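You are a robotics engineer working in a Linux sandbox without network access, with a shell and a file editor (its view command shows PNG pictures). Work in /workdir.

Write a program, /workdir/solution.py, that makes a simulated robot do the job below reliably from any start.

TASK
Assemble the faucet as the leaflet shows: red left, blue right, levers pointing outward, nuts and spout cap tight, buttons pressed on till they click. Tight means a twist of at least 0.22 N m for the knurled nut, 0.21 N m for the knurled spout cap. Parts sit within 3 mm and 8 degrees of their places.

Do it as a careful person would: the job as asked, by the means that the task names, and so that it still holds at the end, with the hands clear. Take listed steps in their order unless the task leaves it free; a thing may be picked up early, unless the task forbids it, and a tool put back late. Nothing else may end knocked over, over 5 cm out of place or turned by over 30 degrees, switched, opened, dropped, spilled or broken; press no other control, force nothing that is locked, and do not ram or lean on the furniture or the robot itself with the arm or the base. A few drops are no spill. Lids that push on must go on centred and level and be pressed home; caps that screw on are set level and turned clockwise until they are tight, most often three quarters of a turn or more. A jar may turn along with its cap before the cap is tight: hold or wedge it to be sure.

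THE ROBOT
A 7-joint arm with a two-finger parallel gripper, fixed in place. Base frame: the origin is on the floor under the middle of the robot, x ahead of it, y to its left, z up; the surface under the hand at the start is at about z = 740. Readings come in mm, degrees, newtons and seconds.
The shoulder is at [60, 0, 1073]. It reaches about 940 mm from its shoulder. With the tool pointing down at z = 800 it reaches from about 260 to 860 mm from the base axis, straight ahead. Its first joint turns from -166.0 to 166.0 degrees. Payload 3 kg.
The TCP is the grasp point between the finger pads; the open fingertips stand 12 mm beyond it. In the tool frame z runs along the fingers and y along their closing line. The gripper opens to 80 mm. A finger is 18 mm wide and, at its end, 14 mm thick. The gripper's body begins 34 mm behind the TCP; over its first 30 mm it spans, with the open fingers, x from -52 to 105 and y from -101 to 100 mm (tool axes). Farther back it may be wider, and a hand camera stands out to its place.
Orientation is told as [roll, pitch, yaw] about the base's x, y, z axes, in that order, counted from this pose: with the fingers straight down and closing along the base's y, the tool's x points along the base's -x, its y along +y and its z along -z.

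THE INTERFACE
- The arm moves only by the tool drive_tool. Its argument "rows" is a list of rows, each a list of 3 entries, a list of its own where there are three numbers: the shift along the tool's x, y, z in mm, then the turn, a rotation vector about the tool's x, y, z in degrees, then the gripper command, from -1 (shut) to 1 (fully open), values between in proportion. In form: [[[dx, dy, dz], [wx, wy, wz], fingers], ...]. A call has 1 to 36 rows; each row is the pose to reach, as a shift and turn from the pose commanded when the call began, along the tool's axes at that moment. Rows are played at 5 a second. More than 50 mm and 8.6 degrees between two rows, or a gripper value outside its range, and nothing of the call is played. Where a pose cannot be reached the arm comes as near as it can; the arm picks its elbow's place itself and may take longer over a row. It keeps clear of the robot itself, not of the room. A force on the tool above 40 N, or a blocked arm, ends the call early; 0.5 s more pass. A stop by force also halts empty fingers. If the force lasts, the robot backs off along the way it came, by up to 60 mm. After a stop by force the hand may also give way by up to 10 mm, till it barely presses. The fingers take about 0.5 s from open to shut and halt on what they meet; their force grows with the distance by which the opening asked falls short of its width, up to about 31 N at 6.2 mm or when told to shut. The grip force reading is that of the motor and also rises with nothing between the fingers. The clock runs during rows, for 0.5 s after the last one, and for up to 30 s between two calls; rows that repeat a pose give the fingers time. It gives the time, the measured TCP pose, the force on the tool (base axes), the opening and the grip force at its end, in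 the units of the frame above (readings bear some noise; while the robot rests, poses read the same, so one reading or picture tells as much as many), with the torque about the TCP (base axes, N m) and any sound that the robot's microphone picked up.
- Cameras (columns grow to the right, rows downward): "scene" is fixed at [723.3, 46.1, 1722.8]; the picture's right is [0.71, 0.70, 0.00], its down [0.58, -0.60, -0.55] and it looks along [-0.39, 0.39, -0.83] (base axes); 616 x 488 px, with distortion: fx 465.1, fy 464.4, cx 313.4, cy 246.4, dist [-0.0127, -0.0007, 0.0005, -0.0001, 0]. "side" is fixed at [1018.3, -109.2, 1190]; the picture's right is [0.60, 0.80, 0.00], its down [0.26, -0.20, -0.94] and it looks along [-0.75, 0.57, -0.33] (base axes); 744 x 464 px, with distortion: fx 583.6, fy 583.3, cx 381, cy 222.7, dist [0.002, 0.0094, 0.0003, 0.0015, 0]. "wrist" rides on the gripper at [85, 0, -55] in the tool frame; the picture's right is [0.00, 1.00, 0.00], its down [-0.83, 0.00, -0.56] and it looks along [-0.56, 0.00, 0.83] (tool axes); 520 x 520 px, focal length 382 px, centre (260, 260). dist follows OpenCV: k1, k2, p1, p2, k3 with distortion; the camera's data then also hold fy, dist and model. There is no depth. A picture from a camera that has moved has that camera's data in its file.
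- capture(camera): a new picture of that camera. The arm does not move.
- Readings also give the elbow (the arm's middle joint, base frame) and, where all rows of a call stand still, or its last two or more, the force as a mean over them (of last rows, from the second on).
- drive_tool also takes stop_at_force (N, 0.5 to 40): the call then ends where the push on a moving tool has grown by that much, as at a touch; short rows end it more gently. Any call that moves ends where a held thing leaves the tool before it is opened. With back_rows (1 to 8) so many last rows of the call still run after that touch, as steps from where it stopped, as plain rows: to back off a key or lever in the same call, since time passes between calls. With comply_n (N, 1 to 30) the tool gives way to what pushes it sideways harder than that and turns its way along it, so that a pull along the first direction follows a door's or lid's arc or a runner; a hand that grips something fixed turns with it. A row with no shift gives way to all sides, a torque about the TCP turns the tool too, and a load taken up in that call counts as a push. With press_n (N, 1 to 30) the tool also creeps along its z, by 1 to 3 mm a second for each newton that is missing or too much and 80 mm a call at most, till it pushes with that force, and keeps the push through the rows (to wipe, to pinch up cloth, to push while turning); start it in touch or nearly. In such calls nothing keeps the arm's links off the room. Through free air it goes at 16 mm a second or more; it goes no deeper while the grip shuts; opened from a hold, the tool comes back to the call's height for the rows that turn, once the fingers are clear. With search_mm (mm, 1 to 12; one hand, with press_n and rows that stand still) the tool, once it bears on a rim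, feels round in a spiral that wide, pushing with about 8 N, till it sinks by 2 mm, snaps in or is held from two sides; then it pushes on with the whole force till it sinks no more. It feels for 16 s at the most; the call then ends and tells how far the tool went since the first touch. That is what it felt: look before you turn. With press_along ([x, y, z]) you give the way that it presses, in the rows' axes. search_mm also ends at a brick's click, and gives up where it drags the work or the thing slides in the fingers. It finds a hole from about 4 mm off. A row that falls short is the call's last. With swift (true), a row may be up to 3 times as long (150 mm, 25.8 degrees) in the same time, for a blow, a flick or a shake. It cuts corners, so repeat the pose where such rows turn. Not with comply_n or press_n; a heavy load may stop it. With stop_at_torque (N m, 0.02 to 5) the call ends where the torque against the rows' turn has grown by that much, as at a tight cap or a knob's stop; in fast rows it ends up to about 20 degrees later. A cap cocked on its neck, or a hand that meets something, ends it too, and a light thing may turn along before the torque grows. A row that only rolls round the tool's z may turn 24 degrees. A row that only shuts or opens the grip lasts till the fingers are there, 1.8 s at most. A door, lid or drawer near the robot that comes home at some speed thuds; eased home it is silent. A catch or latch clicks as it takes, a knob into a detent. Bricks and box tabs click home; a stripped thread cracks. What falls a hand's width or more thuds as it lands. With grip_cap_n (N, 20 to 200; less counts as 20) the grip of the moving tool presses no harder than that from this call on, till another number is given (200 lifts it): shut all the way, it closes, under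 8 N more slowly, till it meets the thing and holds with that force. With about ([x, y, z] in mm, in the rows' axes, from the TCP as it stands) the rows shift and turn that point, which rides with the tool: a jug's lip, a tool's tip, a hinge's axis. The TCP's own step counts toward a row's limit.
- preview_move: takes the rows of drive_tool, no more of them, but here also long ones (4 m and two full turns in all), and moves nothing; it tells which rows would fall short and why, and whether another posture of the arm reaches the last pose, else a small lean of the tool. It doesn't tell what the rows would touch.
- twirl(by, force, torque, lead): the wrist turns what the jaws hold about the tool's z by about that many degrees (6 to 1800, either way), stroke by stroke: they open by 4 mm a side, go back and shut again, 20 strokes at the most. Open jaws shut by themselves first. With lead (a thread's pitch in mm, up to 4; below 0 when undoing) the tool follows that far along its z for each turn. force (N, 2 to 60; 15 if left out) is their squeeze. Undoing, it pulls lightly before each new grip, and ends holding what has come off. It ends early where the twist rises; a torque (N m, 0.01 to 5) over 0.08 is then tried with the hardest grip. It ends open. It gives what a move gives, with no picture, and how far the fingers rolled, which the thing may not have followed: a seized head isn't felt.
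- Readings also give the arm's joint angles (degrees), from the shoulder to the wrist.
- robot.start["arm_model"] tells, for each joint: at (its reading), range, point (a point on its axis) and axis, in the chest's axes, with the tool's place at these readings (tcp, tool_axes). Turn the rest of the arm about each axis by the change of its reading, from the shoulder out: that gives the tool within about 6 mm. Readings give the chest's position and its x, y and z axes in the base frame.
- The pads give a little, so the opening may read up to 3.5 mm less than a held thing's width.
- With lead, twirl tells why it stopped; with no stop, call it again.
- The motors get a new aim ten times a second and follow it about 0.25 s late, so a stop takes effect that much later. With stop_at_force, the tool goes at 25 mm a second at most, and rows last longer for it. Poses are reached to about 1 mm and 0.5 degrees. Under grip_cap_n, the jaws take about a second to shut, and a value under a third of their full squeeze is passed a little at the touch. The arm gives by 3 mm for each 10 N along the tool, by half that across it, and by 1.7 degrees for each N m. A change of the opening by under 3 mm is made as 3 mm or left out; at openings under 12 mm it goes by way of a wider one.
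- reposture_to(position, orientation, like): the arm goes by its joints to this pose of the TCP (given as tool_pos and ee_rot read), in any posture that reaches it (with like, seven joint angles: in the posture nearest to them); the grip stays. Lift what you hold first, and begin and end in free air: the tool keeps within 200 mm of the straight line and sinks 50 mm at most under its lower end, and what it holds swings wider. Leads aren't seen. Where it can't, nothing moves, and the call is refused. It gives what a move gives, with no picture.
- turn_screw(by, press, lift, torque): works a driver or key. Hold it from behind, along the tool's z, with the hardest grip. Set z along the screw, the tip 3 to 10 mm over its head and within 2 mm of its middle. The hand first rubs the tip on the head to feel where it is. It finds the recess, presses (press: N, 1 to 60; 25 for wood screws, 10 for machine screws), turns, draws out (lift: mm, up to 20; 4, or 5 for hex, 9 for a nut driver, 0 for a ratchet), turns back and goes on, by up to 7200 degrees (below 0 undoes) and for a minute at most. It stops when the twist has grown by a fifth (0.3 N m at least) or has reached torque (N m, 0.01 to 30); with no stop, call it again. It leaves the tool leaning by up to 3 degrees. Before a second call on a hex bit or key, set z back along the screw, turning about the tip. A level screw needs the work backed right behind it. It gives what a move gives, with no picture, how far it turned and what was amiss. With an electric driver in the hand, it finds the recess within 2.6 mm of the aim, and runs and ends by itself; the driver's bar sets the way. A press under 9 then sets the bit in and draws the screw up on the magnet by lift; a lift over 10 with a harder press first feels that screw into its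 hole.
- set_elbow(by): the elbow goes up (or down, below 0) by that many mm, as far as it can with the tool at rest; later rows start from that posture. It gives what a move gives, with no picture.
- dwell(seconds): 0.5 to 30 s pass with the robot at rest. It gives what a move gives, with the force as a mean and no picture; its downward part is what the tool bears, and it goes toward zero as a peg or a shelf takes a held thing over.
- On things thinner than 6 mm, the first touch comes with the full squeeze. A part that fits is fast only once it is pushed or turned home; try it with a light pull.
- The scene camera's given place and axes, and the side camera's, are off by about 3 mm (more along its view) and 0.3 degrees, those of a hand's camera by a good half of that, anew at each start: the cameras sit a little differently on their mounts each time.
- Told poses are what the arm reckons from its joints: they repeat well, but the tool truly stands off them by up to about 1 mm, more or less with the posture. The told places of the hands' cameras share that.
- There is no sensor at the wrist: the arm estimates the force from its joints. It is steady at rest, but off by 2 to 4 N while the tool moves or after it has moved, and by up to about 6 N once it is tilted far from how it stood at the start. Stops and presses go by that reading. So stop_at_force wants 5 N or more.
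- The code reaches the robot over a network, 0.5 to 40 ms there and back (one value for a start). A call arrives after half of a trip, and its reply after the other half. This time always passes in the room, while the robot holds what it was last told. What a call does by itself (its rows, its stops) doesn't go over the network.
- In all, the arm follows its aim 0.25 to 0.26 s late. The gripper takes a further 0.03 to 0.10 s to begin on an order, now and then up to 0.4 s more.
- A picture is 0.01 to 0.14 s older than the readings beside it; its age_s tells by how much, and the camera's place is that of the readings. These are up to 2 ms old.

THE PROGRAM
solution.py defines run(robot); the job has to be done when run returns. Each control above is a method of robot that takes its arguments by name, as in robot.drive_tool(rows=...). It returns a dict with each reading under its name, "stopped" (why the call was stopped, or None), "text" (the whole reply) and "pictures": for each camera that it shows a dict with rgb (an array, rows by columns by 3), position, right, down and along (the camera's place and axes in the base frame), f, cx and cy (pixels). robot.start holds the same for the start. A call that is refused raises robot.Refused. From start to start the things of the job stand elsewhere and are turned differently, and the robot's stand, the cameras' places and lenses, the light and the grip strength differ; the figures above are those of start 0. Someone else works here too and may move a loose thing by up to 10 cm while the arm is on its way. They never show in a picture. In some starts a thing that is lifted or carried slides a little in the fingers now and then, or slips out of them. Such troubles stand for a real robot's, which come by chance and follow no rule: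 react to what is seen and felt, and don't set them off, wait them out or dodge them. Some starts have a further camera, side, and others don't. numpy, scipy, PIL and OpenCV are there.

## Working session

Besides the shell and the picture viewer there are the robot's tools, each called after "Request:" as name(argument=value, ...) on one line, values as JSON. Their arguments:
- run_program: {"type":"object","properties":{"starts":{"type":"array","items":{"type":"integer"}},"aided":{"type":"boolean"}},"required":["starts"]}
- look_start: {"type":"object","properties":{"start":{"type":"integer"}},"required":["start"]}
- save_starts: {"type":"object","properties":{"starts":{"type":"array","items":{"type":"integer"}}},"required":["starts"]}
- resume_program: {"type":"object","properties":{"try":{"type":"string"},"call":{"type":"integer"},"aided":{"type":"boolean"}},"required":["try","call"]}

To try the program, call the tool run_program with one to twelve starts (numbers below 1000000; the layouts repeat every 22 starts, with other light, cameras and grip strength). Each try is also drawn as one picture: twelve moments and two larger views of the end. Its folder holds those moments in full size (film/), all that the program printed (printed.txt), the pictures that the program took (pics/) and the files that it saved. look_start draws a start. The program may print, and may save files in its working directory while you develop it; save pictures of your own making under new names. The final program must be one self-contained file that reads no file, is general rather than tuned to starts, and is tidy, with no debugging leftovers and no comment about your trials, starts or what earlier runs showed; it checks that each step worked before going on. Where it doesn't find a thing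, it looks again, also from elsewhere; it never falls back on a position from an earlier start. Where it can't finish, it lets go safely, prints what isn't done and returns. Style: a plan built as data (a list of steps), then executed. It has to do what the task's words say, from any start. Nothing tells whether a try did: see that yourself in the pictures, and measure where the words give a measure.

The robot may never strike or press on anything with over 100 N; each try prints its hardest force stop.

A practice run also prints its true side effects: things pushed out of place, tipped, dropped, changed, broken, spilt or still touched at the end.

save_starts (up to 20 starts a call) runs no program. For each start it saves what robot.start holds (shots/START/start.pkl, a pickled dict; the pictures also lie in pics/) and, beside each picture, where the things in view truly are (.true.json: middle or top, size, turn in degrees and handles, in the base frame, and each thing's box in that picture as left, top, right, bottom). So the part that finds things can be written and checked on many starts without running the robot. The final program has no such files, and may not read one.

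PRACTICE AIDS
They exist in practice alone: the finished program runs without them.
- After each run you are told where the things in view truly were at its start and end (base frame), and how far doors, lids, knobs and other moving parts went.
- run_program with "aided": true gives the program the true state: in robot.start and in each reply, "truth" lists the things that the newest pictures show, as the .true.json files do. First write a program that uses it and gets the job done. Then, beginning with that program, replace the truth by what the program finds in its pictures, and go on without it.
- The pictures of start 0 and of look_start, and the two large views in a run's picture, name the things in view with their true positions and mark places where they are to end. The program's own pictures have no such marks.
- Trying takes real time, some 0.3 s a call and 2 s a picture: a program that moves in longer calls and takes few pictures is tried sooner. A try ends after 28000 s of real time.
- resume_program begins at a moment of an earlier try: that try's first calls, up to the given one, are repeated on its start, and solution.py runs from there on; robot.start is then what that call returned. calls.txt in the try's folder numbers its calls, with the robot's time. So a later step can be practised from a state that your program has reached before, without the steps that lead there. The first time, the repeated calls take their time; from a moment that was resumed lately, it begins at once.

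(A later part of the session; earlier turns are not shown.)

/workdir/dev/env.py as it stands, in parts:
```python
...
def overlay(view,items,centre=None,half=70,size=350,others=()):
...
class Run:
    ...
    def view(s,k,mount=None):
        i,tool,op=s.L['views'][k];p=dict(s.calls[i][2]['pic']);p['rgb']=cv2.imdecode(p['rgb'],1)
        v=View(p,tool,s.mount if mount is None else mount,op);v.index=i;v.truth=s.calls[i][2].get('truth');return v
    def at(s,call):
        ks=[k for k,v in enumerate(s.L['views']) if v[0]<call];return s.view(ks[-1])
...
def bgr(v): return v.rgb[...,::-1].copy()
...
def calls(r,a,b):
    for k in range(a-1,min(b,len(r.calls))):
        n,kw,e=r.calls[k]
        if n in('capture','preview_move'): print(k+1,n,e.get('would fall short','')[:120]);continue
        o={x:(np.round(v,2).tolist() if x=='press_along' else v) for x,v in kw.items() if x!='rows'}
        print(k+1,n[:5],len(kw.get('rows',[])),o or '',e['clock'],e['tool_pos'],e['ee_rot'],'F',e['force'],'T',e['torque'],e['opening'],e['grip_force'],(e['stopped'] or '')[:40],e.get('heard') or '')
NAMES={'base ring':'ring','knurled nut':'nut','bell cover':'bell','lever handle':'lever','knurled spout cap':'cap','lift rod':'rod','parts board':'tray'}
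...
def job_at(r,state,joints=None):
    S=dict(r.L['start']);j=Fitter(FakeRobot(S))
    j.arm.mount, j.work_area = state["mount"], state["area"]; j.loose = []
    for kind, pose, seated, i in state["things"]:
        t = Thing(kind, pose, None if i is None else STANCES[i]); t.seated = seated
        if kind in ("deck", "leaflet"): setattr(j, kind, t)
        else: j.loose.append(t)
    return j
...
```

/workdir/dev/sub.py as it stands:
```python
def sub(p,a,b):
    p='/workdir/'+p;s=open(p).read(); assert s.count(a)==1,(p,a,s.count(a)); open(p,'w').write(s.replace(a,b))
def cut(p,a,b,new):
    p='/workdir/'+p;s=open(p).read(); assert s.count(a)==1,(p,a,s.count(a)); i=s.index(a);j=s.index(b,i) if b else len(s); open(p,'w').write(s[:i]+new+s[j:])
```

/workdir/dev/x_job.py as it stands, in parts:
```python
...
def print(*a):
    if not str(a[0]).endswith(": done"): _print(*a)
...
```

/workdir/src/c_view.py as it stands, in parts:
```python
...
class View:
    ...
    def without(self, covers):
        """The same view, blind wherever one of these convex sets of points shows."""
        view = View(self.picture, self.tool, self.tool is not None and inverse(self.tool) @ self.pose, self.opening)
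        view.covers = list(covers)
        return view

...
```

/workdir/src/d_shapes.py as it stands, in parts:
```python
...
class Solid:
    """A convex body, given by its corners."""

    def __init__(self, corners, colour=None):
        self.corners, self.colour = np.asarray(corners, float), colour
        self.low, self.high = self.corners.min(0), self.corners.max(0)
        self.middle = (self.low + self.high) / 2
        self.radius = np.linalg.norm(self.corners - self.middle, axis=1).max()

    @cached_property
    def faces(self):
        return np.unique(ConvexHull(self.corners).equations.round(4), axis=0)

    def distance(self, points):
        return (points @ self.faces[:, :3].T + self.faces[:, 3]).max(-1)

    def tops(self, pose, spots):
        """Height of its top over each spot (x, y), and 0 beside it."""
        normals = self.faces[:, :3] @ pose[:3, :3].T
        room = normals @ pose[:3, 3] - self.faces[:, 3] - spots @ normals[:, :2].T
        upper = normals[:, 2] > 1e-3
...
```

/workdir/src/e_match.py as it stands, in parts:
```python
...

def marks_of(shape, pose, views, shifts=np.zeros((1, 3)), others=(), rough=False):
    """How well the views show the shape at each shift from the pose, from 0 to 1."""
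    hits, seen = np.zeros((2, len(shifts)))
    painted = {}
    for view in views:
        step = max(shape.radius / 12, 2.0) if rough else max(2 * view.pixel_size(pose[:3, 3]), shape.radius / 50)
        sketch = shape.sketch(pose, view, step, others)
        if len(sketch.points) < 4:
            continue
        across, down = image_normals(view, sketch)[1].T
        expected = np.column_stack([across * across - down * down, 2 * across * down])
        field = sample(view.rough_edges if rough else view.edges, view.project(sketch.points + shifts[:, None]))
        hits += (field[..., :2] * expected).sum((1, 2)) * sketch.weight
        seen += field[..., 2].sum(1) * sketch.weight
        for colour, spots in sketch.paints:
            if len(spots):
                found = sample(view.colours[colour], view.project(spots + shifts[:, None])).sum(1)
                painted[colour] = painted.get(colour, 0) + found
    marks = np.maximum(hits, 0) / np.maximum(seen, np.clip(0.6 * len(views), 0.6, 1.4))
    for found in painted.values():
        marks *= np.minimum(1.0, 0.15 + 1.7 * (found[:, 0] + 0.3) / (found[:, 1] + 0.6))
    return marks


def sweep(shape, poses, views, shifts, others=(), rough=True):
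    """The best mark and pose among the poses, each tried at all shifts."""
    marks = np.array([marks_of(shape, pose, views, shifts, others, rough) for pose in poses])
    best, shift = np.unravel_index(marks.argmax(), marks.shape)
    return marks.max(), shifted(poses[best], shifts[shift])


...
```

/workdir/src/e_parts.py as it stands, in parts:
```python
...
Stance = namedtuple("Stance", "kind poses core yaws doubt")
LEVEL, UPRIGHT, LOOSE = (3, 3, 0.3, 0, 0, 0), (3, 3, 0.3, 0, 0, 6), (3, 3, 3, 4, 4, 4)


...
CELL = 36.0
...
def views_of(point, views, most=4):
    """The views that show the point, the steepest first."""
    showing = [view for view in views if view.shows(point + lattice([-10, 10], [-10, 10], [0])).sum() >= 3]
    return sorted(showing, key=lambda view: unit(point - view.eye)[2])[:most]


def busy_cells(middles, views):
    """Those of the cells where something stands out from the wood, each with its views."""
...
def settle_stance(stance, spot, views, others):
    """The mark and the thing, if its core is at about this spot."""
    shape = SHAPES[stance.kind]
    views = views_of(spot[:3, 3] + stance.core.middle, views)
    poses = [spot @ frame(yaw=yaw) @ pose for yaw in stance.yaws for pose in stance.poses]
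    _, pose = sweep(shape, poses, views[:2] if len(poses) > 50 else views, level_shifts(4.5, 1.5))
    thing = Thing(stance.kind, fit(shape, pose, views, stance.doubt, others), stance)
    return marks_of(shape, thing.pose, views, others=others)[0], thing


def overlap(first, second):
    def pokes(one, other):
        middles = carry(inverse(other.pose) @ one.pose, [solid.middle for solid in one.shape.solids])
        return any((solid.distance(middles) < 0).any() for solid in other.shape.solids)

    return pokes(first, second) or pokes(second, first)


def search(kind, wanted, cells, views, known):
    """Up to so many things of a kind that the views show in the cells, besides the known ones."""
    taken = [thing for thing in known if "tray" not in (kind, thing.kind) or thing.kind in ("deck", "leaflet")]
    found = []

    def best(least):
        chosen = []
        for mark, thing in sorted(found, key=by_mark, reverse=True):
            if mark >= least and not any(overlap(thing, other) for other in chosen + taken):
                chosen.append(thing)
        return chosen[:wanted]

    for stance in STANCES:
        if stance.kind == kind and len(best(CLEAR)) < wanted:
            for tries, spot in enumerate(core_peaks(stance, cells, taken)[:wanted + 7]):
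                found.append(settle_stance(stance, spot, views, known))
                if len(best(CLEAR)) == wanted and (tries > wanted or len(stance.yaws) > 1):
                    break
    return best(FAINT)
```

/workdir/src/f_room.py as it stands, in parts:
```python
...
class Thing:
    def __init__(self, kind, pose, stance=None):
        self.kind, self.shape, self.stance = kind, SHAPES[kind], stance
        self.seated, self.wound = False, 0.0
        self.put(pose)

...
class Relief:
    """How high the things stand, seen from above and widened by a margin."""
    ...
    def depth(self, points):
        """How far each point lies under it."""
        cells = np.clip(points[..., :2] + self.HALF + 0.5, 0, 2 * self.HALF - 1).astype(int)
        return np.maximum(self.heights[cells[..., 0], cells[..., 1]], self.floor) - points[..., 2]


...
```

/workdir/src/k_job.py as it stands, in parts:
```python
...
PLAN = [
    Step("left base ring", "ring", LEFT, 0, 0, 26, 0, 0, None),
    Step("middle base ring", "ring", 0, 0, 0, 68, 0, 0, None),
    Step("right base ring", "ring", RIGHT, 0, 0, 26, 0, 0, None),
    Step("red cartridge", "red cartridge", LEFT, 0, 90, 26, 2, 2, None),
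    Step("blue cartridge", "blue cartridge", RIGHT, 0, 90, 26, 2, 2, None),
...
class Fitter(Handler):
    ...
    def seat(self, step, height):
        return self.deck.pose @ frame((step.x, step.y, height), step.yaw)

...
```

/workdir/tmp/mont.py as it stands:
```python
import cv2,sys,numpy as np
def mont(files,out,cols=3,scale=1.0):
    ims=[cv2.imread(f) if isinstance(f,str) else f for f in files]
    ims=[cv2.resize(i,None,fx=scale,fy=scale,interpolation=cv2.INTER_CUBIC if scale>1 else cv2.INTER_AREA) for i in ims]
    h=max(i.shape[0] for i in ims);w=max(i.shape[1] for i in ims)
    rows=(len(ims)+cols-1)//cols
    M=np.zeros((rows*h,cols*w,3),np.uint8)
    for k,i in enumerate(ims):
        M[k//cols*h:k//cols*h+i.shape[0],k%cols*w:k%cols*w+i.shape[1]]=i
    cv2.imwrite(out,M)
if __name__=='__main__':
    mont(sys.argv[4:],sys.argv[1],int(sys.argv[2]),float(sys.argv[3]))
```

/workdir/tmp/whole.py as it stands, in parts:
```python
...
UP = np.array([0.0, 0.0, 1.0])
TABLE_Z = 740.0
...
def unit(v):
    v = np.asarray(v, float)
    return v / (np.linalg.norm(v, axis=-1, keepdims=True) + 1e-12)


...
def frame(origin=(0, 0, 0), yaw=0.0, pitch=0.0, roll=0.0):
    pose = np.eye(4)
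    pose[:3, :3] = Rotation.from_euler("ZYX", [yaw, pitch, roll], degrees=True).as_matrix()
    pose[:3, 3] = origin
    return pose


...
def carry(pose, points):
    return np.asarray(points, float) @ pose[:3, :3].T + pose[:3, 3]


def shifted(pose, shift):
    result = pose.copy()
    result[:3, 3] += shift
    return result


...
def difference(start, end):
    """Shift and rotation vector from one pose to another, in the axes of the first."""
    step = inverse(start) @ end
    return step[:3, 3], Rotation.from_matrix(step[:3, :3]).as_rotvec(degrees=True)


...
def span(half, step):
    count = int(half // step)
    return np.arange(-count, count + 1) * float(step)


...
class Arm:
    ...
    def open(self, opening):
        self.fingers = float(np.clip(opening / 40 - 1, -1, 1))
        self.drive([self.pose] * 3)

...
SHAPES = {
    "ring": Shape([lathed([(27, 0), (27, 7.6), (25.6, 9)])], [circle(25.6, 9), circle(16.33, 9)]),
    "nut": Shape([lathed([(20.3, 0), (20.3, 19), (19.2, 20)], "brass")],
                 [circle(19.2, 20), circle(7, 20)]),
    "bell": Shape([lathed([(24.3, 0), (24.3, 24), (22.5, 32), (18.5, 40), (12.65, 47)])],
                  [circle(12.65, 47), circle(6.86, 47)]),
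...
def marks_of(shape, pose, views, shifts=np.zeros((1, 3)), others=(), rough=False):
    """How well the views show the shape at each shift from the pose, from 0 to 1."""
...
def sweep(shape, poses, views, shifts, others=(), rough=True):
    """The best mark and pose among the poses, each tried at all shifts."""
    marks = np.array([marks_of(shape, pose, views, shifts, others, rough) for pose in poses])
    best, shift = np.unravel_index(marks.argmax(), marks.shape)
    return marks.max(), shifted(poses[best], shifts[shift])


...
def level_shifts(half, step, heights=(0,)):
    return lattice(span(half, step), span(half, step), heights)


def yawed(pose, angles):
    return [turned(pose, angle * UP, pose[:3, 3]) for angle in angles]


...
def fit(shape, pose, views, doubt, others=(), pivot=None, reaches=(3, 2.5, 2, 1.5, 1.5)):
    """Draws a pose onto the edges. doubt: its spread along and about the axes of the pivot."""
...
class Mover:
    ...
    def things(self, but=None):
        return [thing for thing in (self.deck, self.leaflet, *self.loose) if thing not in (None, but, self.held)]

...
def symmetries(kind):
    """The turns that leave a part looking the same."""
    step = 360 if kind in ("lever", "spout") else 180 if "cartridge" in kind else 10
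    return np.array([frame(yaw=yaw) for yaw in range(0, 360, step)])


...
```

```bash
cd /workdir/dev; export OMP_NUM_THREADS=1; cat > q.py <<'E'
from env import *
r=Run('018_start14')
ms=[m for m in r.L['marks'] if m[0]=='seat' and m[2]=='cap'];m=ms[0];print(m[1])
ks=[k for k,v in enumerate(r.L['views']) if v[0]<m[1]][-3:]
j=job_at(r,m[6]);cap=[t for t in j.loose if t.kind=='cap'][0]
ims=[]
for k in ks:
    v=r.view(k);ims.append(overlay(v,[(SHAPES['cap'],m[3])],m[3][:3,3]+10*UP,90,400,j.things(cap)));print(marks_of(SHAPES['cap'],m[3],[v],others=j.things(cap)))
    print([o for o in v.truth if 'cap' in o['name']],m[3][:3,3])
ims2=[overlay(r.view(k),[],m[3][:3,3]+10*UP,90,400) for k in ks]
cv2.imwrite('../tmp/a.png',np.vstack([np.hstack(ims),np.hstack(ims2)]))
r=Run('018_start16');calls(r,615,640)
E
python3 q.py
```

```text
878
[0.22]
[{'name': 'knurled spout cap', 'centre': [484.0, 414.0, 877.0], 'size': [30.0, 30.0, 20.0], 'yaw': 171.0, 'tilt': 0, 'foot_top_z': [867.0, 887.0]}] [484.09 413.65 866.76]
[0.29]
[{'name': 'knurled spout cap', 'centre': [484.0, 414.0, 877.0], 'size': [30.0, 30.0, 20.0], 'yaw': 171.0, 'tilt': 0, 'foot_top_z': [867.0, 887.0]}] [484.09 413.65 866.76]
[0.27]
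[{'name': 'knurled spout cap', 'centre': [484.0, 414.0, 877.0], 'size': [30.0, 30.0, 20.0], 'yaw': 171.0, 'tilt': 0, 'foot_top_z': [867.0, 887.0]}] [484.09 413.65 866.76]
615 preview_move row 33, 34, 35 (row 33: joint 7 at its end (1 is at the shoulder); short by 1.0 mm and 19.0 degrees; another posture of 
616 drive 9  974.1 [656.5, 458.7, 1016.2] [-0.1, 9.7, 42.9] F [-1.7, -0.7, 0.7] T [0.19, -0.15, 0.04] 43.9 0.1  
617 repos 0 {'position': [421.98852379794334, 283.8385256419322, 1123.1], 'orientation': [np.float64(0.0), np.float64(0.0), np.float64(38.10032021327443)], 'like': [38.100320213274436, -10, 0, 110, 0, 80, -45]} 977.8 [421.5, 283.7, 1123.1] [0.2, -0.1, 37.9] F [-1.1, 1.7, 1.9] T [-0.06, -0.07, 0.03] 43.9 0.0  
618 preview_move row 33, 34, 35, 36 (row 33: joint 7 at its end (1 is at the shoulder); short by 1.0 mm and 25.0 degrees; another posture
619 preview_move row 33, 34, 35, 36 (row 33: joint 7 at its end (1 is at the shoulder); short by 1.0 mm and 24.0 degrees; another posture
620 preview_move 
621 drive 16  981.8 [647.3, 445.7, 880.4] [0.0, 10.5, 90.2] F [-0.8, 0.2, 0.8] T [-0.04, -0.07, -0.01] 43.9 0.1  
622 drive 3  983.1 [647.4, 445.7, 880.4] [0.0, 10.4, 90.2] F [-0.8, 0.0, 1.0] T [-0.02, -0.06, 0.0] 79.9 0.1  
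623 dwell 0 {'seconds': 0.5} 984.2 [647.4, 445.6, 880.4] [0.0, 10.4, 90.2] F [-0.9, 0.3, 1.2] T [-0.05, -0.07, 0.01] 79.9 0.0  
624 capture 
625 preview_move 
626 drive 12  1016.2 [665.6, 468.1, 825.0] [-0.1, -0.1, 43.6] F [-0.9, 1.5, 0.8] T [-0.14, -0.11, 0.06] 79.9 0.1  
627 drive 3  1017.6 [665.6, 468.0, 824.9] [-0.1, -0.1, 43.6] F [-1.1, 1.3, 0.9] T [-0.11, -0.13, 0.05] 50.0 0.0  
628 dwell 0 {'seconds': 0.5} 1018.6 [665.6, 468.0, 825.0] [-0.1, -0.1, 43.6] F [-1.1, 1.2, 0.9] T [-0.11, -0.12, 0.06] 50.0 0.1  
629 capture 
630 drive 2  1019.8 [665.6, 468.2, 800.3] [-0.1, -0.1, 43.1] F [-1.3, 1.0, 1.5] T [0.0, -0.19, -0.04] 43.9 0.1  
631 drive 14 {'stop_at_force': 8} 1023.2 [656.7, 459.7, 768.3] [0.4, 10.1, 43.1] F [-1.4, -0.3, 3.3] T [0.14, -0.04, -0.05] 43.9 0.1 stopped in row 14: the force on the tool 
632 drive 2  1024.2 [656.6, 459.7, 808.2] [0.3, 10.0, 43.0] F [-1.6, -0.2, 1.0] T [0.07, -0.14, -0.2] 43.9 0.1  
633 preview_move row 33, 34, 35 (row 33: joint 7 at its end (1 is at the shoulder); short by 0.0 mm and 19.0 degrees; another posture of 
634 preview_move row 33, 34, 35 (row 33: joint 7 at its end (1 is at the shoulder); short by 1.0 mm and 19.0 degrees; another posture of 
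635 drive 9  1026.0 [656.6, 459.5, 1008.2] [0.3, 9.9, 43.0] F [-2.8, 0.6, 2.9] T [-0.02, -0.26, -0.06] 43.9 0.0  
636 repos 0 {'position': [421.9727866524286, 283.8585945908198, 1123.1], 'orientation': [np.float64(0.0), np.float64(0.0), np.float64(38.103496808635626)], 'like': [38.103496808635626, -10, 0, 110, 0, 80, -45]} 1029.7 [422.0, 283.6, 1123.0] [0.1, 0.0, 38.0] F [-1.9, 1.1, 2.8] T [-0.03, -0.1, -0.08] 43.9 0.1  
637 preview_move row 33, 34, 35, 36 (row 33: joint 7 at its end (1 is at the shoulder); short by 1.0 mm and 25.0 degrees; another posture
638 preview_move row 33, 34, 35, 36 (row 33: joint 7 at its end (1 is at the shoulder); short by 1.0 mm and 24.0 degrees; another posture
639 preview_move 
640 drive 16  1033.7 [646.8, 446.3, 880.8] [0.1, 10.1, 90.1] F [-1.0, 1.2, 0.3] T [-0.17, -0.12, -0.01] 43.9 0.0  
```

View /workdir/tmp/a.png

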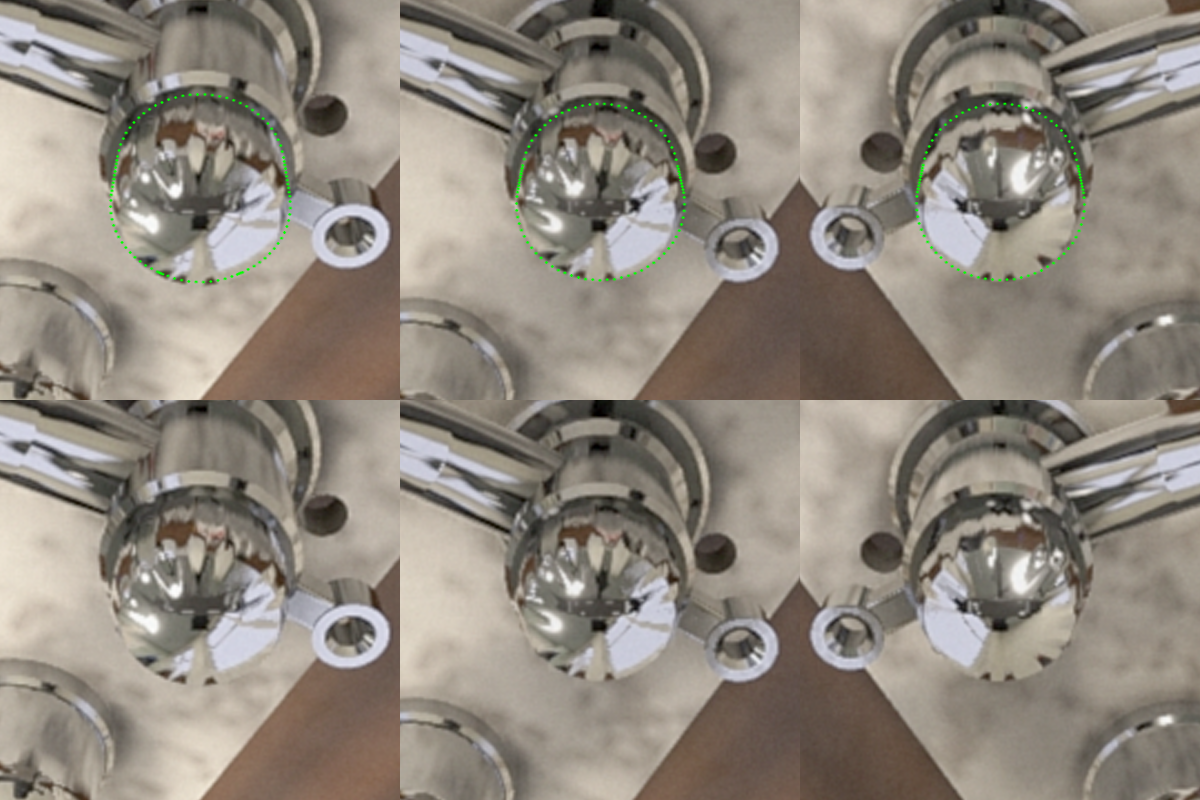

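```bash
cd /workdir/dev; export OMP_NUM_THREADS=1; cat > q.py <<'E'
from env import *
r=Run('018_start17')
ks=[k for k,v in enumerate(r.L['views']) if v[0]>715][:5]
ims=[cv2.resize(bgr(r.view(k)),(400,400)) for k in ks[1:4]]
print([o for o in r.view(ks[3]).truth if o['name'] in('spout','lift rod')])
calls(r,724,734)
r=Run('018_start20');calls(r,142,150);calls(r,171,177);calls(r,198,206)
ks=[k for k,v in enumerate(r.L['views']) if v[0]>135][:12]
ims2=[cv2.resize(bgr(r.at(c)),(400,400)) for c in (145,173,200)]
cv2.imwrite('../tmp/a.png',np.vstack([np.hstack(ims),np.hstack(ims2)]))
E
python3 q.py | cut -c1-200
```

```text
[{'name': 'spout', 'centre': [639.0, -466.0, 771.0], 'size': [41.0, 159.0, 64.0], 'yaw': -85.0, 'tilt': 93, 'foot_top_z': [736.0, 805.0]}, {'name': 'lift rod', 'centre': [563.0, -436.0, 790.0], 'size'
724 dwell 0 {'seconds': 0.5} 1111.9 [618.0, -533.4, 832.0] [-0.6, 2.6, 2.9] F [-1.9, 0.4, -1.2] T [-0.08, -0.26, -0.06] 49.6 0.0  
725 capture 
726 drive 2  1113.0 [617.0, -533.8, 822.1] [-0.4, 3.1, 2.4] F [-1.3, 1.2, -1.8] T [-0.13, -0.21, 0.03] 49.6 0.1  
727 drive 12 {'stop_at_force': 8} 1115.9 [617.0, -533.8, 784.3] [-0.4, 3.1, 2.4] F [-1.6, 0.5, -1.1] T [-0.17, -0.13, -0.12] 49.6 0.0  
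728 drive 3  1117.2 [616.8, -533.8, 784.6] [0.1, 3.2, 2.4] F [-2.0, 1.3, 0.8] T [-0.26, -0.23, -0.07] 37.4 23.8  
729 drive 4  1118.5 [616.1, -533.8, 808.2] [0.2, 3.2, 2.4] F [-1.7, 1.3, -2.2] T [-0.27, -0.16, -0.01] 37.4 24.0  
730 drive 1  1119.4 [616.6, -533.6, 835.2] [0.1, 3.2, 2.4] F [-2.2, -0.6, -1.9] T [0.03, -0.21, -0.01] 37.6 23.6  
731 preview_move 
732 drive 20  1121.3 [608.6, -438.2, 888.3] [-0.2, 3.7, 1.8] F [-0.2, -0.6, -1.4] T [0.03, 0.08, -0.09] 0.0 18.9 stopped in row 7: the held thing left th 
733 drive 3  1122.6 [608.6, -438.4, 888.4] [-0.2, 3.7, 1.8] F [-0.7, -2.2, -1.4] T [0.2, 0.02, -0.12] 49.6 0.1  
734 drive 2  1123.5 [608.3, -438.1, 928.2] [-0.2, 3.7, 1.8] F [-2.0, 0.0, -1.1] T [-0.26, -0.15, -0.04] 49.6 0.0  
142 drive 3  198.8 [174.7, 427.0, 799.0] [-0.2, 20.0, 100.0] F [-0.8, 0.4, -0.5] T [-0.11, -0.05, -0.29] 65.9 0.0  
143 dwell 0 {'seconds': 0.5} 199.8 [174.7, 427.0, 799.0] [-0.2, 20.0, 100.0] F [-0.8, 0.3, -0.6] T [-0.11, -0.05, -0.29] 65.9 0.1  
144 capture 
145 drive 2  200.9 [174.5, 425.9, 773.7] [-0.2, 20.0, 100.0] F [-0.3, 1.9, 2.3] T [-0.07, -0.05, -0.05] 65.9 0.1  
146 drive 7 {'stop_at_force': 8} 202.8 [173.8, 426.8, 757.0] [0.3, 19.8, 100.2] F [-1.1, -0.8, -1.5] T [0.01, -0.15, -0.07] 65.9 0.0  
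147 drive 3  204.1 [173.9, 426.7, 756.9] [0.2, 19.8, 100.1] F [0.2, 2.4, -2.1] T [-0.29, -0.08, -0.15] 52.8 32.2  
148 drive 4  205.4 [174.2, 426.2, 781.8] [0.4, 20.1, 99.8] F [0.3, -0.5, -0.7] T [0.05, 0.01, -0.1] 52.8 32.0  
149 drive 1  206.4 [173.7, 426.5, 806.7] [0.5, 20.2, 99.8] F [-2.1, 0.1, -0.5] T [0.02, -0.19, -0.12] 0.8 0.0 stopped in row 1: the held thing left th 
150 drive 3  207.9 [173.6, 426.5, 806.8] [0.5, 20.2, 99.9] F [-2.1, 0.0, -0.4] T [0.03, -0.19, -0.12] 65.9 0.1  
171 drive 7 {'stop_at_force': 8} 229.4 [173.3, 426.0, 756.4] [0.1, 19.9, 49.6] F [-1.2, -1.5, -0.7] T [0.13, -0.11, -0.19] 65.9 0.0  
172 drive 3  230.8 [173.2, 426.0, 756.4] [0.1, 19.9, 49.6] F [-1.1, -1.6, -0.6] T [0.15, -0.09, -0.2] 52.6 31.3  
173 drive 4  232.1 [173.0, 425.4, 781.1] [0.1, 19.9, 49.6] F [1.5, 0.2, -2.1] T [-0.13, 0.19, -0.09] 52.6 31.8  
174 drive 1  232.8 [173.0, 425.3, 806.3] [0.0, 19.9, 49.7] F [-0.5, -0.2, -1.2] T [0.01, 0.03, -0.21] 53.9 0.0  
175 preview_move 
176 drive 21  233.2 [172.7, 426.5, 812.8] [-0.1, 19.9, 49.7] F [-1.8, 2.6, -0.7] T [-0.29, -0.2, -0.1] 0.0 24.8 stopped in row 1: the held thing left th 
177 drive 3  234.7 [173.1, 426.5, 812.4] [-0.1, 20.0, 49.6] F [-0.1, 1.5, -0.2] T [-0.1, 0.0, -0.17] 65.9 0.1  
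198 drive 7 {'stop_at_force': 8} 256.9 [173.4, 426.7, 757.4] [0.3, 20.0, 50.1] F [-1.3, -0.8, -0.9] T [0.03, -0.17, -0.21] 65.9 0.0  
199 drive 3  258.3 [173.4, 426.7, 757.2] [0.3, 20.0, 50.0] F [-1.3, -0.6, -1.0] T [0.02, -0.16, -0.22] 52.4 32.0  
200 drive 4  259.6 [173.2, 426.9, 782.0] [0.3, 20.1, 50.0] F [0.4, 0.0, -2.7] T [0.04, 0.08, -0.16] 52.4 31.5  
201 drive 1  260.3 [173.1, 426.3, 807.0] [0.3, 20.0, 50.1] F [-1.1, -1.1, -1.7] T [0.11, -0.23, -0.24] 52.4 31.7  
202 preview_move 
203 drive 21  265.0 [484.4, 414.2, 914.0] [0.2, 20.1, -45.0] F [-0.1, -0.5, -2.3] T [0.2, -0.08, -0.16] 52.4 32.5  
204 dwell 0 {'seconds': 0.5} 266.0 [484.4, 414.3, 914.0] [0.2, 20.1, -45.0] F [-0.1, -0.5, -2.3] T [0.2, -0.08, -0.16] 52.4 32.4  
205 capture 
206 drive 2  267.1 [485.1, 413.9, 903.8] [-0.2, 19.8, -45.1] F [-1.5, -2.0, 0.5] T [0.27, -0.19, -0.24] 52.4 31.6  
```

View /workdir/tmp/a.png

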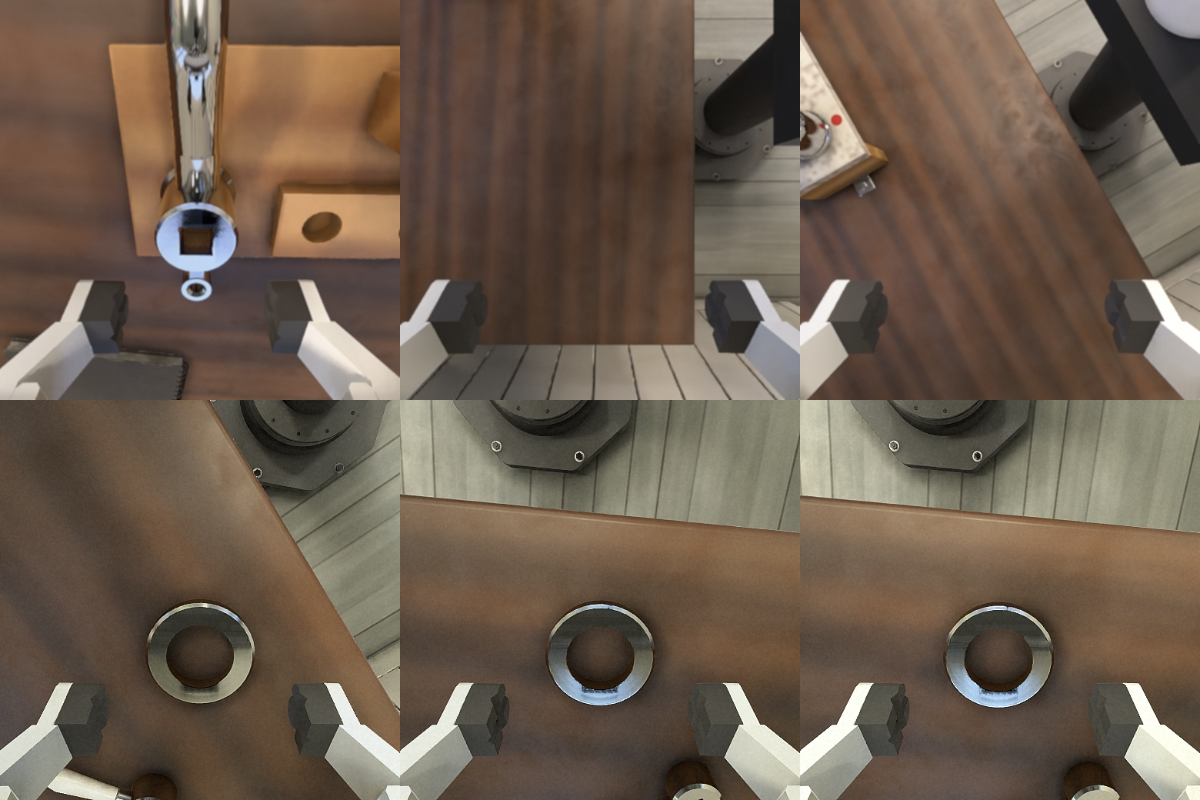

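```bash
cd /workdir/dev; export OMP_NUM_THREADS=1; cat > t_seat.py <<'E'
from env import *
from collections import defaultdict
R=defaultdict(list)
for name in sys.argv[1:]:
    r=Run(name)
    for m in r.L['marks']:
        if m[0]!='seat' or len(m)<7: continue
        j=job_at(r,m[6]);home=m[3];S=SHAPES[m[2]]
        part=min([t for t in j.loose if t.kind==m[2]],key=lambda t:np.linalg.norm(t.pose-m[4]))
        v=r.at(m[1])
        if m[1]-v.index>3: continue
        c=carry(home,S.middle)
        os=[o for o in v.truth or [] if NAMES.get(o['name'],o['name'])==m[2] and np.linalg.norm(np.array(o['centre'])-c)<25]
        if not os: continue
        step=[s for s in PLAN if s.kind==m[2] and np.linalg.norm(j.seat(s,s.home)-home)<1e-3][0]
        others=j.things(part);keyed=len(symmetries(part.kind))<3
        poses=[pose for h in np.arange(step.home-2,step.entry+3,1.0) for pose in yawed(j.seat(step,h),span(3*keyed,3))]
        _,pose=sweep(S,poses,[v],level_shifts(0.8,0.8),others,rough=False)
        pose=fit(S,pose,[v],(0.15,0.15,1.5,1,1,2*keyed),others)
        mk=marks_of(S,pose,[v],others=others)[0]
        tz=os[0]['centre'][2]-c[2]
        R[m[2].split()[-1]].append((mk,difference(home,pose)[0][2],difference(home,m[4])[0][2],tz,np.linalg.norm(difference(home,pose)[1])))
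        if abs(difference(home,pose)[0][2])>2 or mk<0.4 or abs(tz)>1.5: print(name,m[1],m[2],np.round(R[m[2].split()[-1]][-1],2),os[0]['tilt'])
for k,a in R.items():
    a=np.array(a);print(k,len(a),'mark min/med',a[:,0].min().round(2),np.median(a[:,0]).round(2),'dz new',np.percentile(a[:,1],[0,50,100]).round(1),'old',np.percentile(a[:,2],[0,50,100]).round(1),'true',np.percentile(a[:,3],[0,50,100]).round(1))
E
python3 t_seat.py 018_start14 018_start16 018_start17 018_start20 017_start11 017_start14 017_start17 016_start0 016_start12
```

```text
018_start14 878 cap [ 0.32 -0.19  6.    0.24  0.24] 0
018_start14 893 cap [ 0.3  -0.13  6.    0.24  0.13] 0
018_start16 215 red cartridge [ 0.61 -2.07 -1.95 -0.23  3.25] 0
018_start16 532 nut [ 0.75 -2.24 -1.83 -0.23  0.27] 0
018_start20 819 rod [ 0.61 -2.53 -0.84 -0.72  0.07] 0
017_start11 196 red cartridge [ 0.55 -2.09 -2.1  -0.53  0.59] 0
017_start11 470 bell [ 0.58 -2.11 -1.12 -1.03  0.09] 0Traceback (most recent call last):
  File "/workdir/dev/t_seat.py", line 15, in <module>
    step=[s for s in PLAN if s.kind==m[2] and np.linalg.norm(j.seat(s,s.home)-home)<1e-3][0]
         ~~~~~~~~~~~~~~~~~~~~~~~~~~~~~~~~~~~~~~~~~~~~~~~~~~~~~~~~~~~~~~~~~~~~~~~~~~~~~~~~^^^
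IndexError: list index out of range
```

```bash
cd /workdir/dev; export OMP_NUM_THREADS=1; sed -i 's/np.linalg.norm(j.seat(s,s.home)-home)<1e-3/np.linalg.norm(j.seat(s,s.home)-home)<3/' t_seat.py; python3 t_seat.py 018_start14 018_start16 018_start17 018_start20 017_start11 017_start14 017_start17 016_start0 016_start12 | tail -22; cat > q.py <<'E'
from env import *
r=Run('018_start17');calls(r,218,236)
for c in (231,235):
    print([ (o['centre'],o['yaw'],o['tilt']) for o in r.at(c).truth if o['name']=='blue cartridge'])
r=Run('018_start16')
for c in (210,215):
    print([ (o['centre'],o['yaw'],o['tilt']) for o in r.at(c).truth if o['name']=='red cartridge'])
E
python3 q.py | cut -c1-220
```

```text
017_start11 196 red cartridge [ 0.55 -2.09 -2.1  -0.53  0.59] 0
017_start11 470 bell [ 0.58 -2.11 -1.12 -1.03  0.09] 0
017_start11 707 rod [ 0.44 -2.18  0.   -1.53  0.39] 0
017_start11 716 rod [ 0.4   0.77  0.   -1.53  0.4 ] 0
017_start11 810 rod [ 0.51 -2.94 -2.13 -1.53  0.31] 0
017_start11 814 rod [ 0.48 -2.19 -2.15 -1.53  0.02] 0
017_start17 475 nut [ 0.82 -2.03 -2.06  0.19  0.47] 0
017_start17 720 spout [ 0.56 -0.    0.    2.01  2.95] 0
017_start17 729 spout [0.55 0.64 0.   2.01 3.13] 0
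017_start17 826 spout [0.54 1.02 0.   2.01 2.93] 0
017_start17 923 spout [0.54 0.21 0.   2.01 3.16] 0
016_start0 358 nut [ 0.75 -2.24 -1.39 -0.84  0.22] 0
016_start12 366 nut [ 0.75 -2.02 -0.72  0.06  0.31] 0
ring 27 mark min/med 0.45 0.63 dz new [-1.6 -0.6 -0. ] old [-2.2 -0.2  0.6] true [-1.3 -0.5 -0.2]
cartridge 21 mark min/med 0.42 0.58 dz new [-2.1  0.1  1.3] old [-2.1  0.3  3.5] true [-0.8  0.   0.3]
nut 18 mark min/med 0.66 0.75 dz new [-2.2 -1.7 -0.9] old [-2.1 -1.3 -0.7] true [-0.8  0.   0.3]
bell 18 mark min/med 0.58 0.67 dz new [-2.1 -0.4  0.6] old [-1.8 -0.1  1.3] true [-1.3 -0.5 -0.2]
lever 14 mark min/med 0.54 0.63 dz new [-1.7 -0.8  1.4] old [-2.3 -1.1 -0.3] true [-0.7  0.1  0.3]
button 14 mark min/med 0.74 0.79 dz new [-1.9 -0.8  1.1] old [-2.1 -1.1  1.3] true [-0.2  0.6  0.8]
spout 7 mark min/med 0.54 0.56 dz new [-0.5  0.6  1.3] old [-0.1  0.   0.6] true [0.1 2.  2. ]
cap 4 mark min/med 0.3 0.37 dz new [-0.3 -0.2  1.5] old [0.8 3.9 6. ] true [-0.7 -0.1  0.2]
rod 5 mark min/med 0.4 0.48 dz new [-2.9 -2.2  0.8] old [-2.1 -0.8  0. ] true [-1.5 -1.5 -0.7]
218 dwell 0 {'seconds': 0.5} 288.7 [584.4, -253.5, 904.9] [-0.2, 29.9, -59.8] F [-2.2, 0.2, 0.4] T [-0.04, -0.19, -0.21] 12.2 23.7  
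219 capture 
220 drive 2  289.8 [584.5, -252.3, 895.4] [0.1, 29.5, -60.2] F [0.2, 1.0, -0.7] T [0.02, 0.08, -0.04] 12.2 24.2  
221 drive 2  290.7 [584.7, -252.5, 895.4] [0.2, 30.2, -60.1] F [0.5, -0.3, 0.1] T [-0.01, 0.02, 0.01] 12.2 24.2  
222 drive 11 {'stop_at_force': 7} 293.6 [584.2, -252.5, 868.0] [0.0, 29.6, -59.7] F [-2.1, 0.9, 0.2] T [-0.03, -0.15, -0.14] 12.2 24.1 stopped in row 11: the force on the tool 
223 drive 8 {'press_n': 8, 'press_along': [-0.49, -0.0, 0.87], 'search_mm': 4} 299.6 [586.2, -252.3, 868.2] [-0.7, 29.7, -59.6] F [-1.3, -0.2, -0.8] T [-0.16, -0.08, -0.24] 12.2 23.9 stopped in row 8: it sank and bears a
224 drive 2 {'stop_at_force': 7} 300.6 [585.9, -252.4, 868.1] [-0.3, 29.7, -59.7] F [-2.0, 0.9, -0.5] T [-0.14, -0.1, -0.15] 12.2 23.9 stopped in row 2: the force on the tool  
225 drive 3  302.0 [586.4, -251.7, 868.1] [-0.3, 29.7, -59.7] F [-1.9, 1.2, -2.0] T [-0.14, -0.04, -0.12] 20.2 0.1  
226 drive 3  303.1 [586.1, -252.1, 908.0] [-0.3, 29.6, -59.7] F [-2.7, 0.9, -3.0] T [0.01, -0.09, -0.12] 20.2 0.0  
227 preview_move 
228 drive 9  305.4 [587.3, -260.0, 948.9] [0.3, 0.7, -60.2] F [-3.8, 0.0, -2.5] T [-0.02, -0.53, -0.09] 20.2 0.0  
229 drive 3  306.9 [587.3, -260.0, 948.8] [0.3, 0.7, -60.2] F [-3.9, 0.2, -2.4] T [-0.03, -0.53, -0.09] 79.8 0.0  
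230 dwell 0 {'seconds': 0.5} 307.9 [587.3, -260.0, 948.8] [0.3, 0.7, -60.2] F [-3.8, 0.2, -2.5] T [-0.04, -0.52, -0.09] 79.8 0.1  
231 capture 
232 preview_move 
233 drive 7  310.4 [584.5, -260.5, 948.5] [-0.4, 0.0, -75.0] F [-0.7, -0.7, -0.2] T [-0.05, -0.03, -0.09] 79.8 0.1  
234 dwell 0 {'seconds': 0.5} 311.4 [584.5, -260.5, 948.6] [-0.4, 0.0, -74.9] F [-0.7, -0.7, -0.2] T [-0.05, -0.03, -0.08] 79.8 0.0  
235 capture 
236 drive 2  312.9 [584.1, -260.2, 988.8] [-0.4, -0.1, -74.9] F [-1.6, 1.6, -1.2] T [-0.25, -0.19, -0.09] 79.8 0.1  
[([585.0, -252.0, 854.0], -90.0, 0)]
[([585.0, -252.0, 854.0], -90.0, 0)]
[([483.0, 486.0, 854.0], 134.0, 0)]
[([483.0, 486.0, 854.0], 134.0, 0)]
```

```bash
cd /workdir; cp -r src tmp/src_018; cd dev; python3 - <<'E'
from sub import *
# ---------------- Thing: doubt instead of stance
sub('src/f_room.py','''    def __init__(self, kind, pose, stance=None):
        self.kind, self.shape, self.stance = kind, SHAPES[kind], stance
        self.seated, self.wound = False, 0.0
''','''    """doubt is how loosely its pose is known, along and about its own axes: None once it is lost."""

    def __init__(self, kind, pose, doubt=None):
        self.kind, self.shape, self.doubt = kind, SHAPES[kind], doubt
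        self.seated, self.wound, self.failed_grips = False, 0.0, []
''')
p='src/e_parts.py'
sub(p,'''LEVEL, UPRIGHT, LOOSE = (3, 3, 0.3, 0, 0, 0), (3, 3, 0.3, 0, 0, 6), (3, 3, 3, 4, 4, 4)
''','''LEVEL, UPRIGHT, LOOSE = (3, 3, 0.3, 0, 0, 0), (3, 3, 0.3, 0, 0, 6), (3, 3, 3, 4, 4, 4)
''')
sub(p,'''stance.doubt, others), stance)''','''stance.doubt, others), stance.doubt)''')
sub(p,'''    """Up to so many things of a kind that the views show in the cells, besides the known ones."""''','''    """Up to so many things of a kind, each with its mark, that the views show in the cells besides the known ones."""''')
sub(p,'''            if mark >= least and not any(overlap(thing, other) for other in chosen + taken):
                chosen.append(thing)
''','''            if mark >= least and not any(overlap(thing, other) for other in [one for _, one in chosen] + taken):
                chosen.append((mark, thing))
''')
open('/workdir/'+p,'a').write('''

def laid_down(kind, attitude):
    """The part so turned, with its middle over the origin and its lowest point on it."""
    shape = SHAPES[kind]
    return shifted(attitude, -np.append(carry(attitude, shape.middle)[:2], carry(attitude, shape.corners)[:, 2].min()))


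def attitudes(kind):
    """Ways to be turned that cover all that a part can do."""
    steps = 48 if kind in ("rod", "spout") else 24
    spins = range(0, 360, 15) if kind == "lever" else range(0, 360, 30) if kind == "spout" else [90]
    return [laid_down(kind, frame(yaw=yaw, pitch=pitch) @ frame(yaw=spin)) for pitch in range(0, 181, 15)
            for yaw in np.linspace(0, 360, max(round(steps * np.sin(np.radians(pitch))), 1), endpoint=False)
            for spin in spins]


def search_tumbled(kind, middles, views, known):
    """Marks and poses for a part that lies anyhow round the middles: on the table, the tray or the deck."""
    shape, guesses = SHAPES[kind], []
    bases = [thing for thing in known if thing.kind in ("deck", "tray")]
    others = [thing for thing in known if thing not in bases]
    ground, taken = Relief(bases, 0), Relief(others, 0, 0)
    covers = [carry(thing.pose, solid.corners) for thing in others for solid in thing.shape.solids]
    cells = busy_cells(middles + ground.depth(middles)[:, None] * UP, [view.without(covers) for view in views])
    for view in {near[0] for _, near in cells}:
        spots = np.vstack([middle + level_shifts(CELL / 2 - 1, 3) for middle, near in cells if near[0] is view])
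        spots[:, 2] += ground.depth(spots)
        spots, centre = spots[taken.depth(spots) < 0], spots.mean(0)
        for attitude in attitudes(kind) if len(spots) else ():
            guesses.append((*sweep(shape, [shifted(attitude, centre)], [view], spots - centre, rough=2), view.eye))
    found = []
    for _, pose, eye in sorted(guesses, key=by_mark, reverse=True)[:40]:
        middle = carry(pose, shape.middle)
        near = views_of(middle, views)
        _, pose = sweep(shape, [pose], near, np.outer(np.arange(-15, 45, 2), unit(eye - middle)), rough=2)
        pose = fit(shape, pose, near, (3, 3, 3, 8, 8, 8), known, frame(carry(pose, shape.middle)), (6, 5, 4, 3, 2, 1.5))
        thing = Thing(kind, pose, LOOSE)
        if thing.low[2] > TABLE_Z - 4 and not any(overlap(thing, other) for other in others):
            found.append((marks_of(shape, pose, near, others=known)[0], thing))
    return sorted(found, key=by_mark, reverse=True)
''')
sub('src/c_view.py','''    @cached_property
    def rough_edges(self):
        return cv2.GaussianBlur(self.edges, (0, 0), 1.0)
''','''    @cached_property
    def edges_by_roughness(self):
        return [self.edges, *[cv2.GaussianBlur(self.edges, (0, 0), blur) for blur in (1.0, 2.2)]]
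''')
sub('src/e_match.py','''view.rough_edges if rough else view.edges''','''view.edges_by_roughness[rough]''')
sub('src/e_match.py','others=(), rough=False):','others=(), rough=0):')
sub('src/e_match.py','others=(), rough=True):','others=(), rough=1):')
# undersides
d='src/d_shapes.py'
print(open('/workdir/'+d).read().count('circle'))
E
cd /workdir; python3 - <<'E'
import cv2,glob
im=cv2.imread('start0/pics/000_scene.png');print(im.shape)
E
ls tmp | head -50
```

```text
24
(488, 616, 3)
a.png
b.png
c.png
corr0.npy
deck0.pkl
deck1.pkl
deck10.pkl
deck11.pkl
deck12.pkl
deck13.pkl
deck14.pkl
deck15.pkl
deck16.pkl
deck17.pkl
deck18.pkl
deck19.pkl
deck2.pkl
deck20.pkl
deck21.pkl
deck3.pkl
deck4.pkl
deck5.pkl
deck6.pkl
deck7.pkl
deck8.pkl
deck9.pkl
deckfind.py
f1.txt
f2.txt
lay.py
lay2.py
mont.py
mount0.npy
o1
o2
src_018
t.py
t1.py
t2.py
whole.py
```

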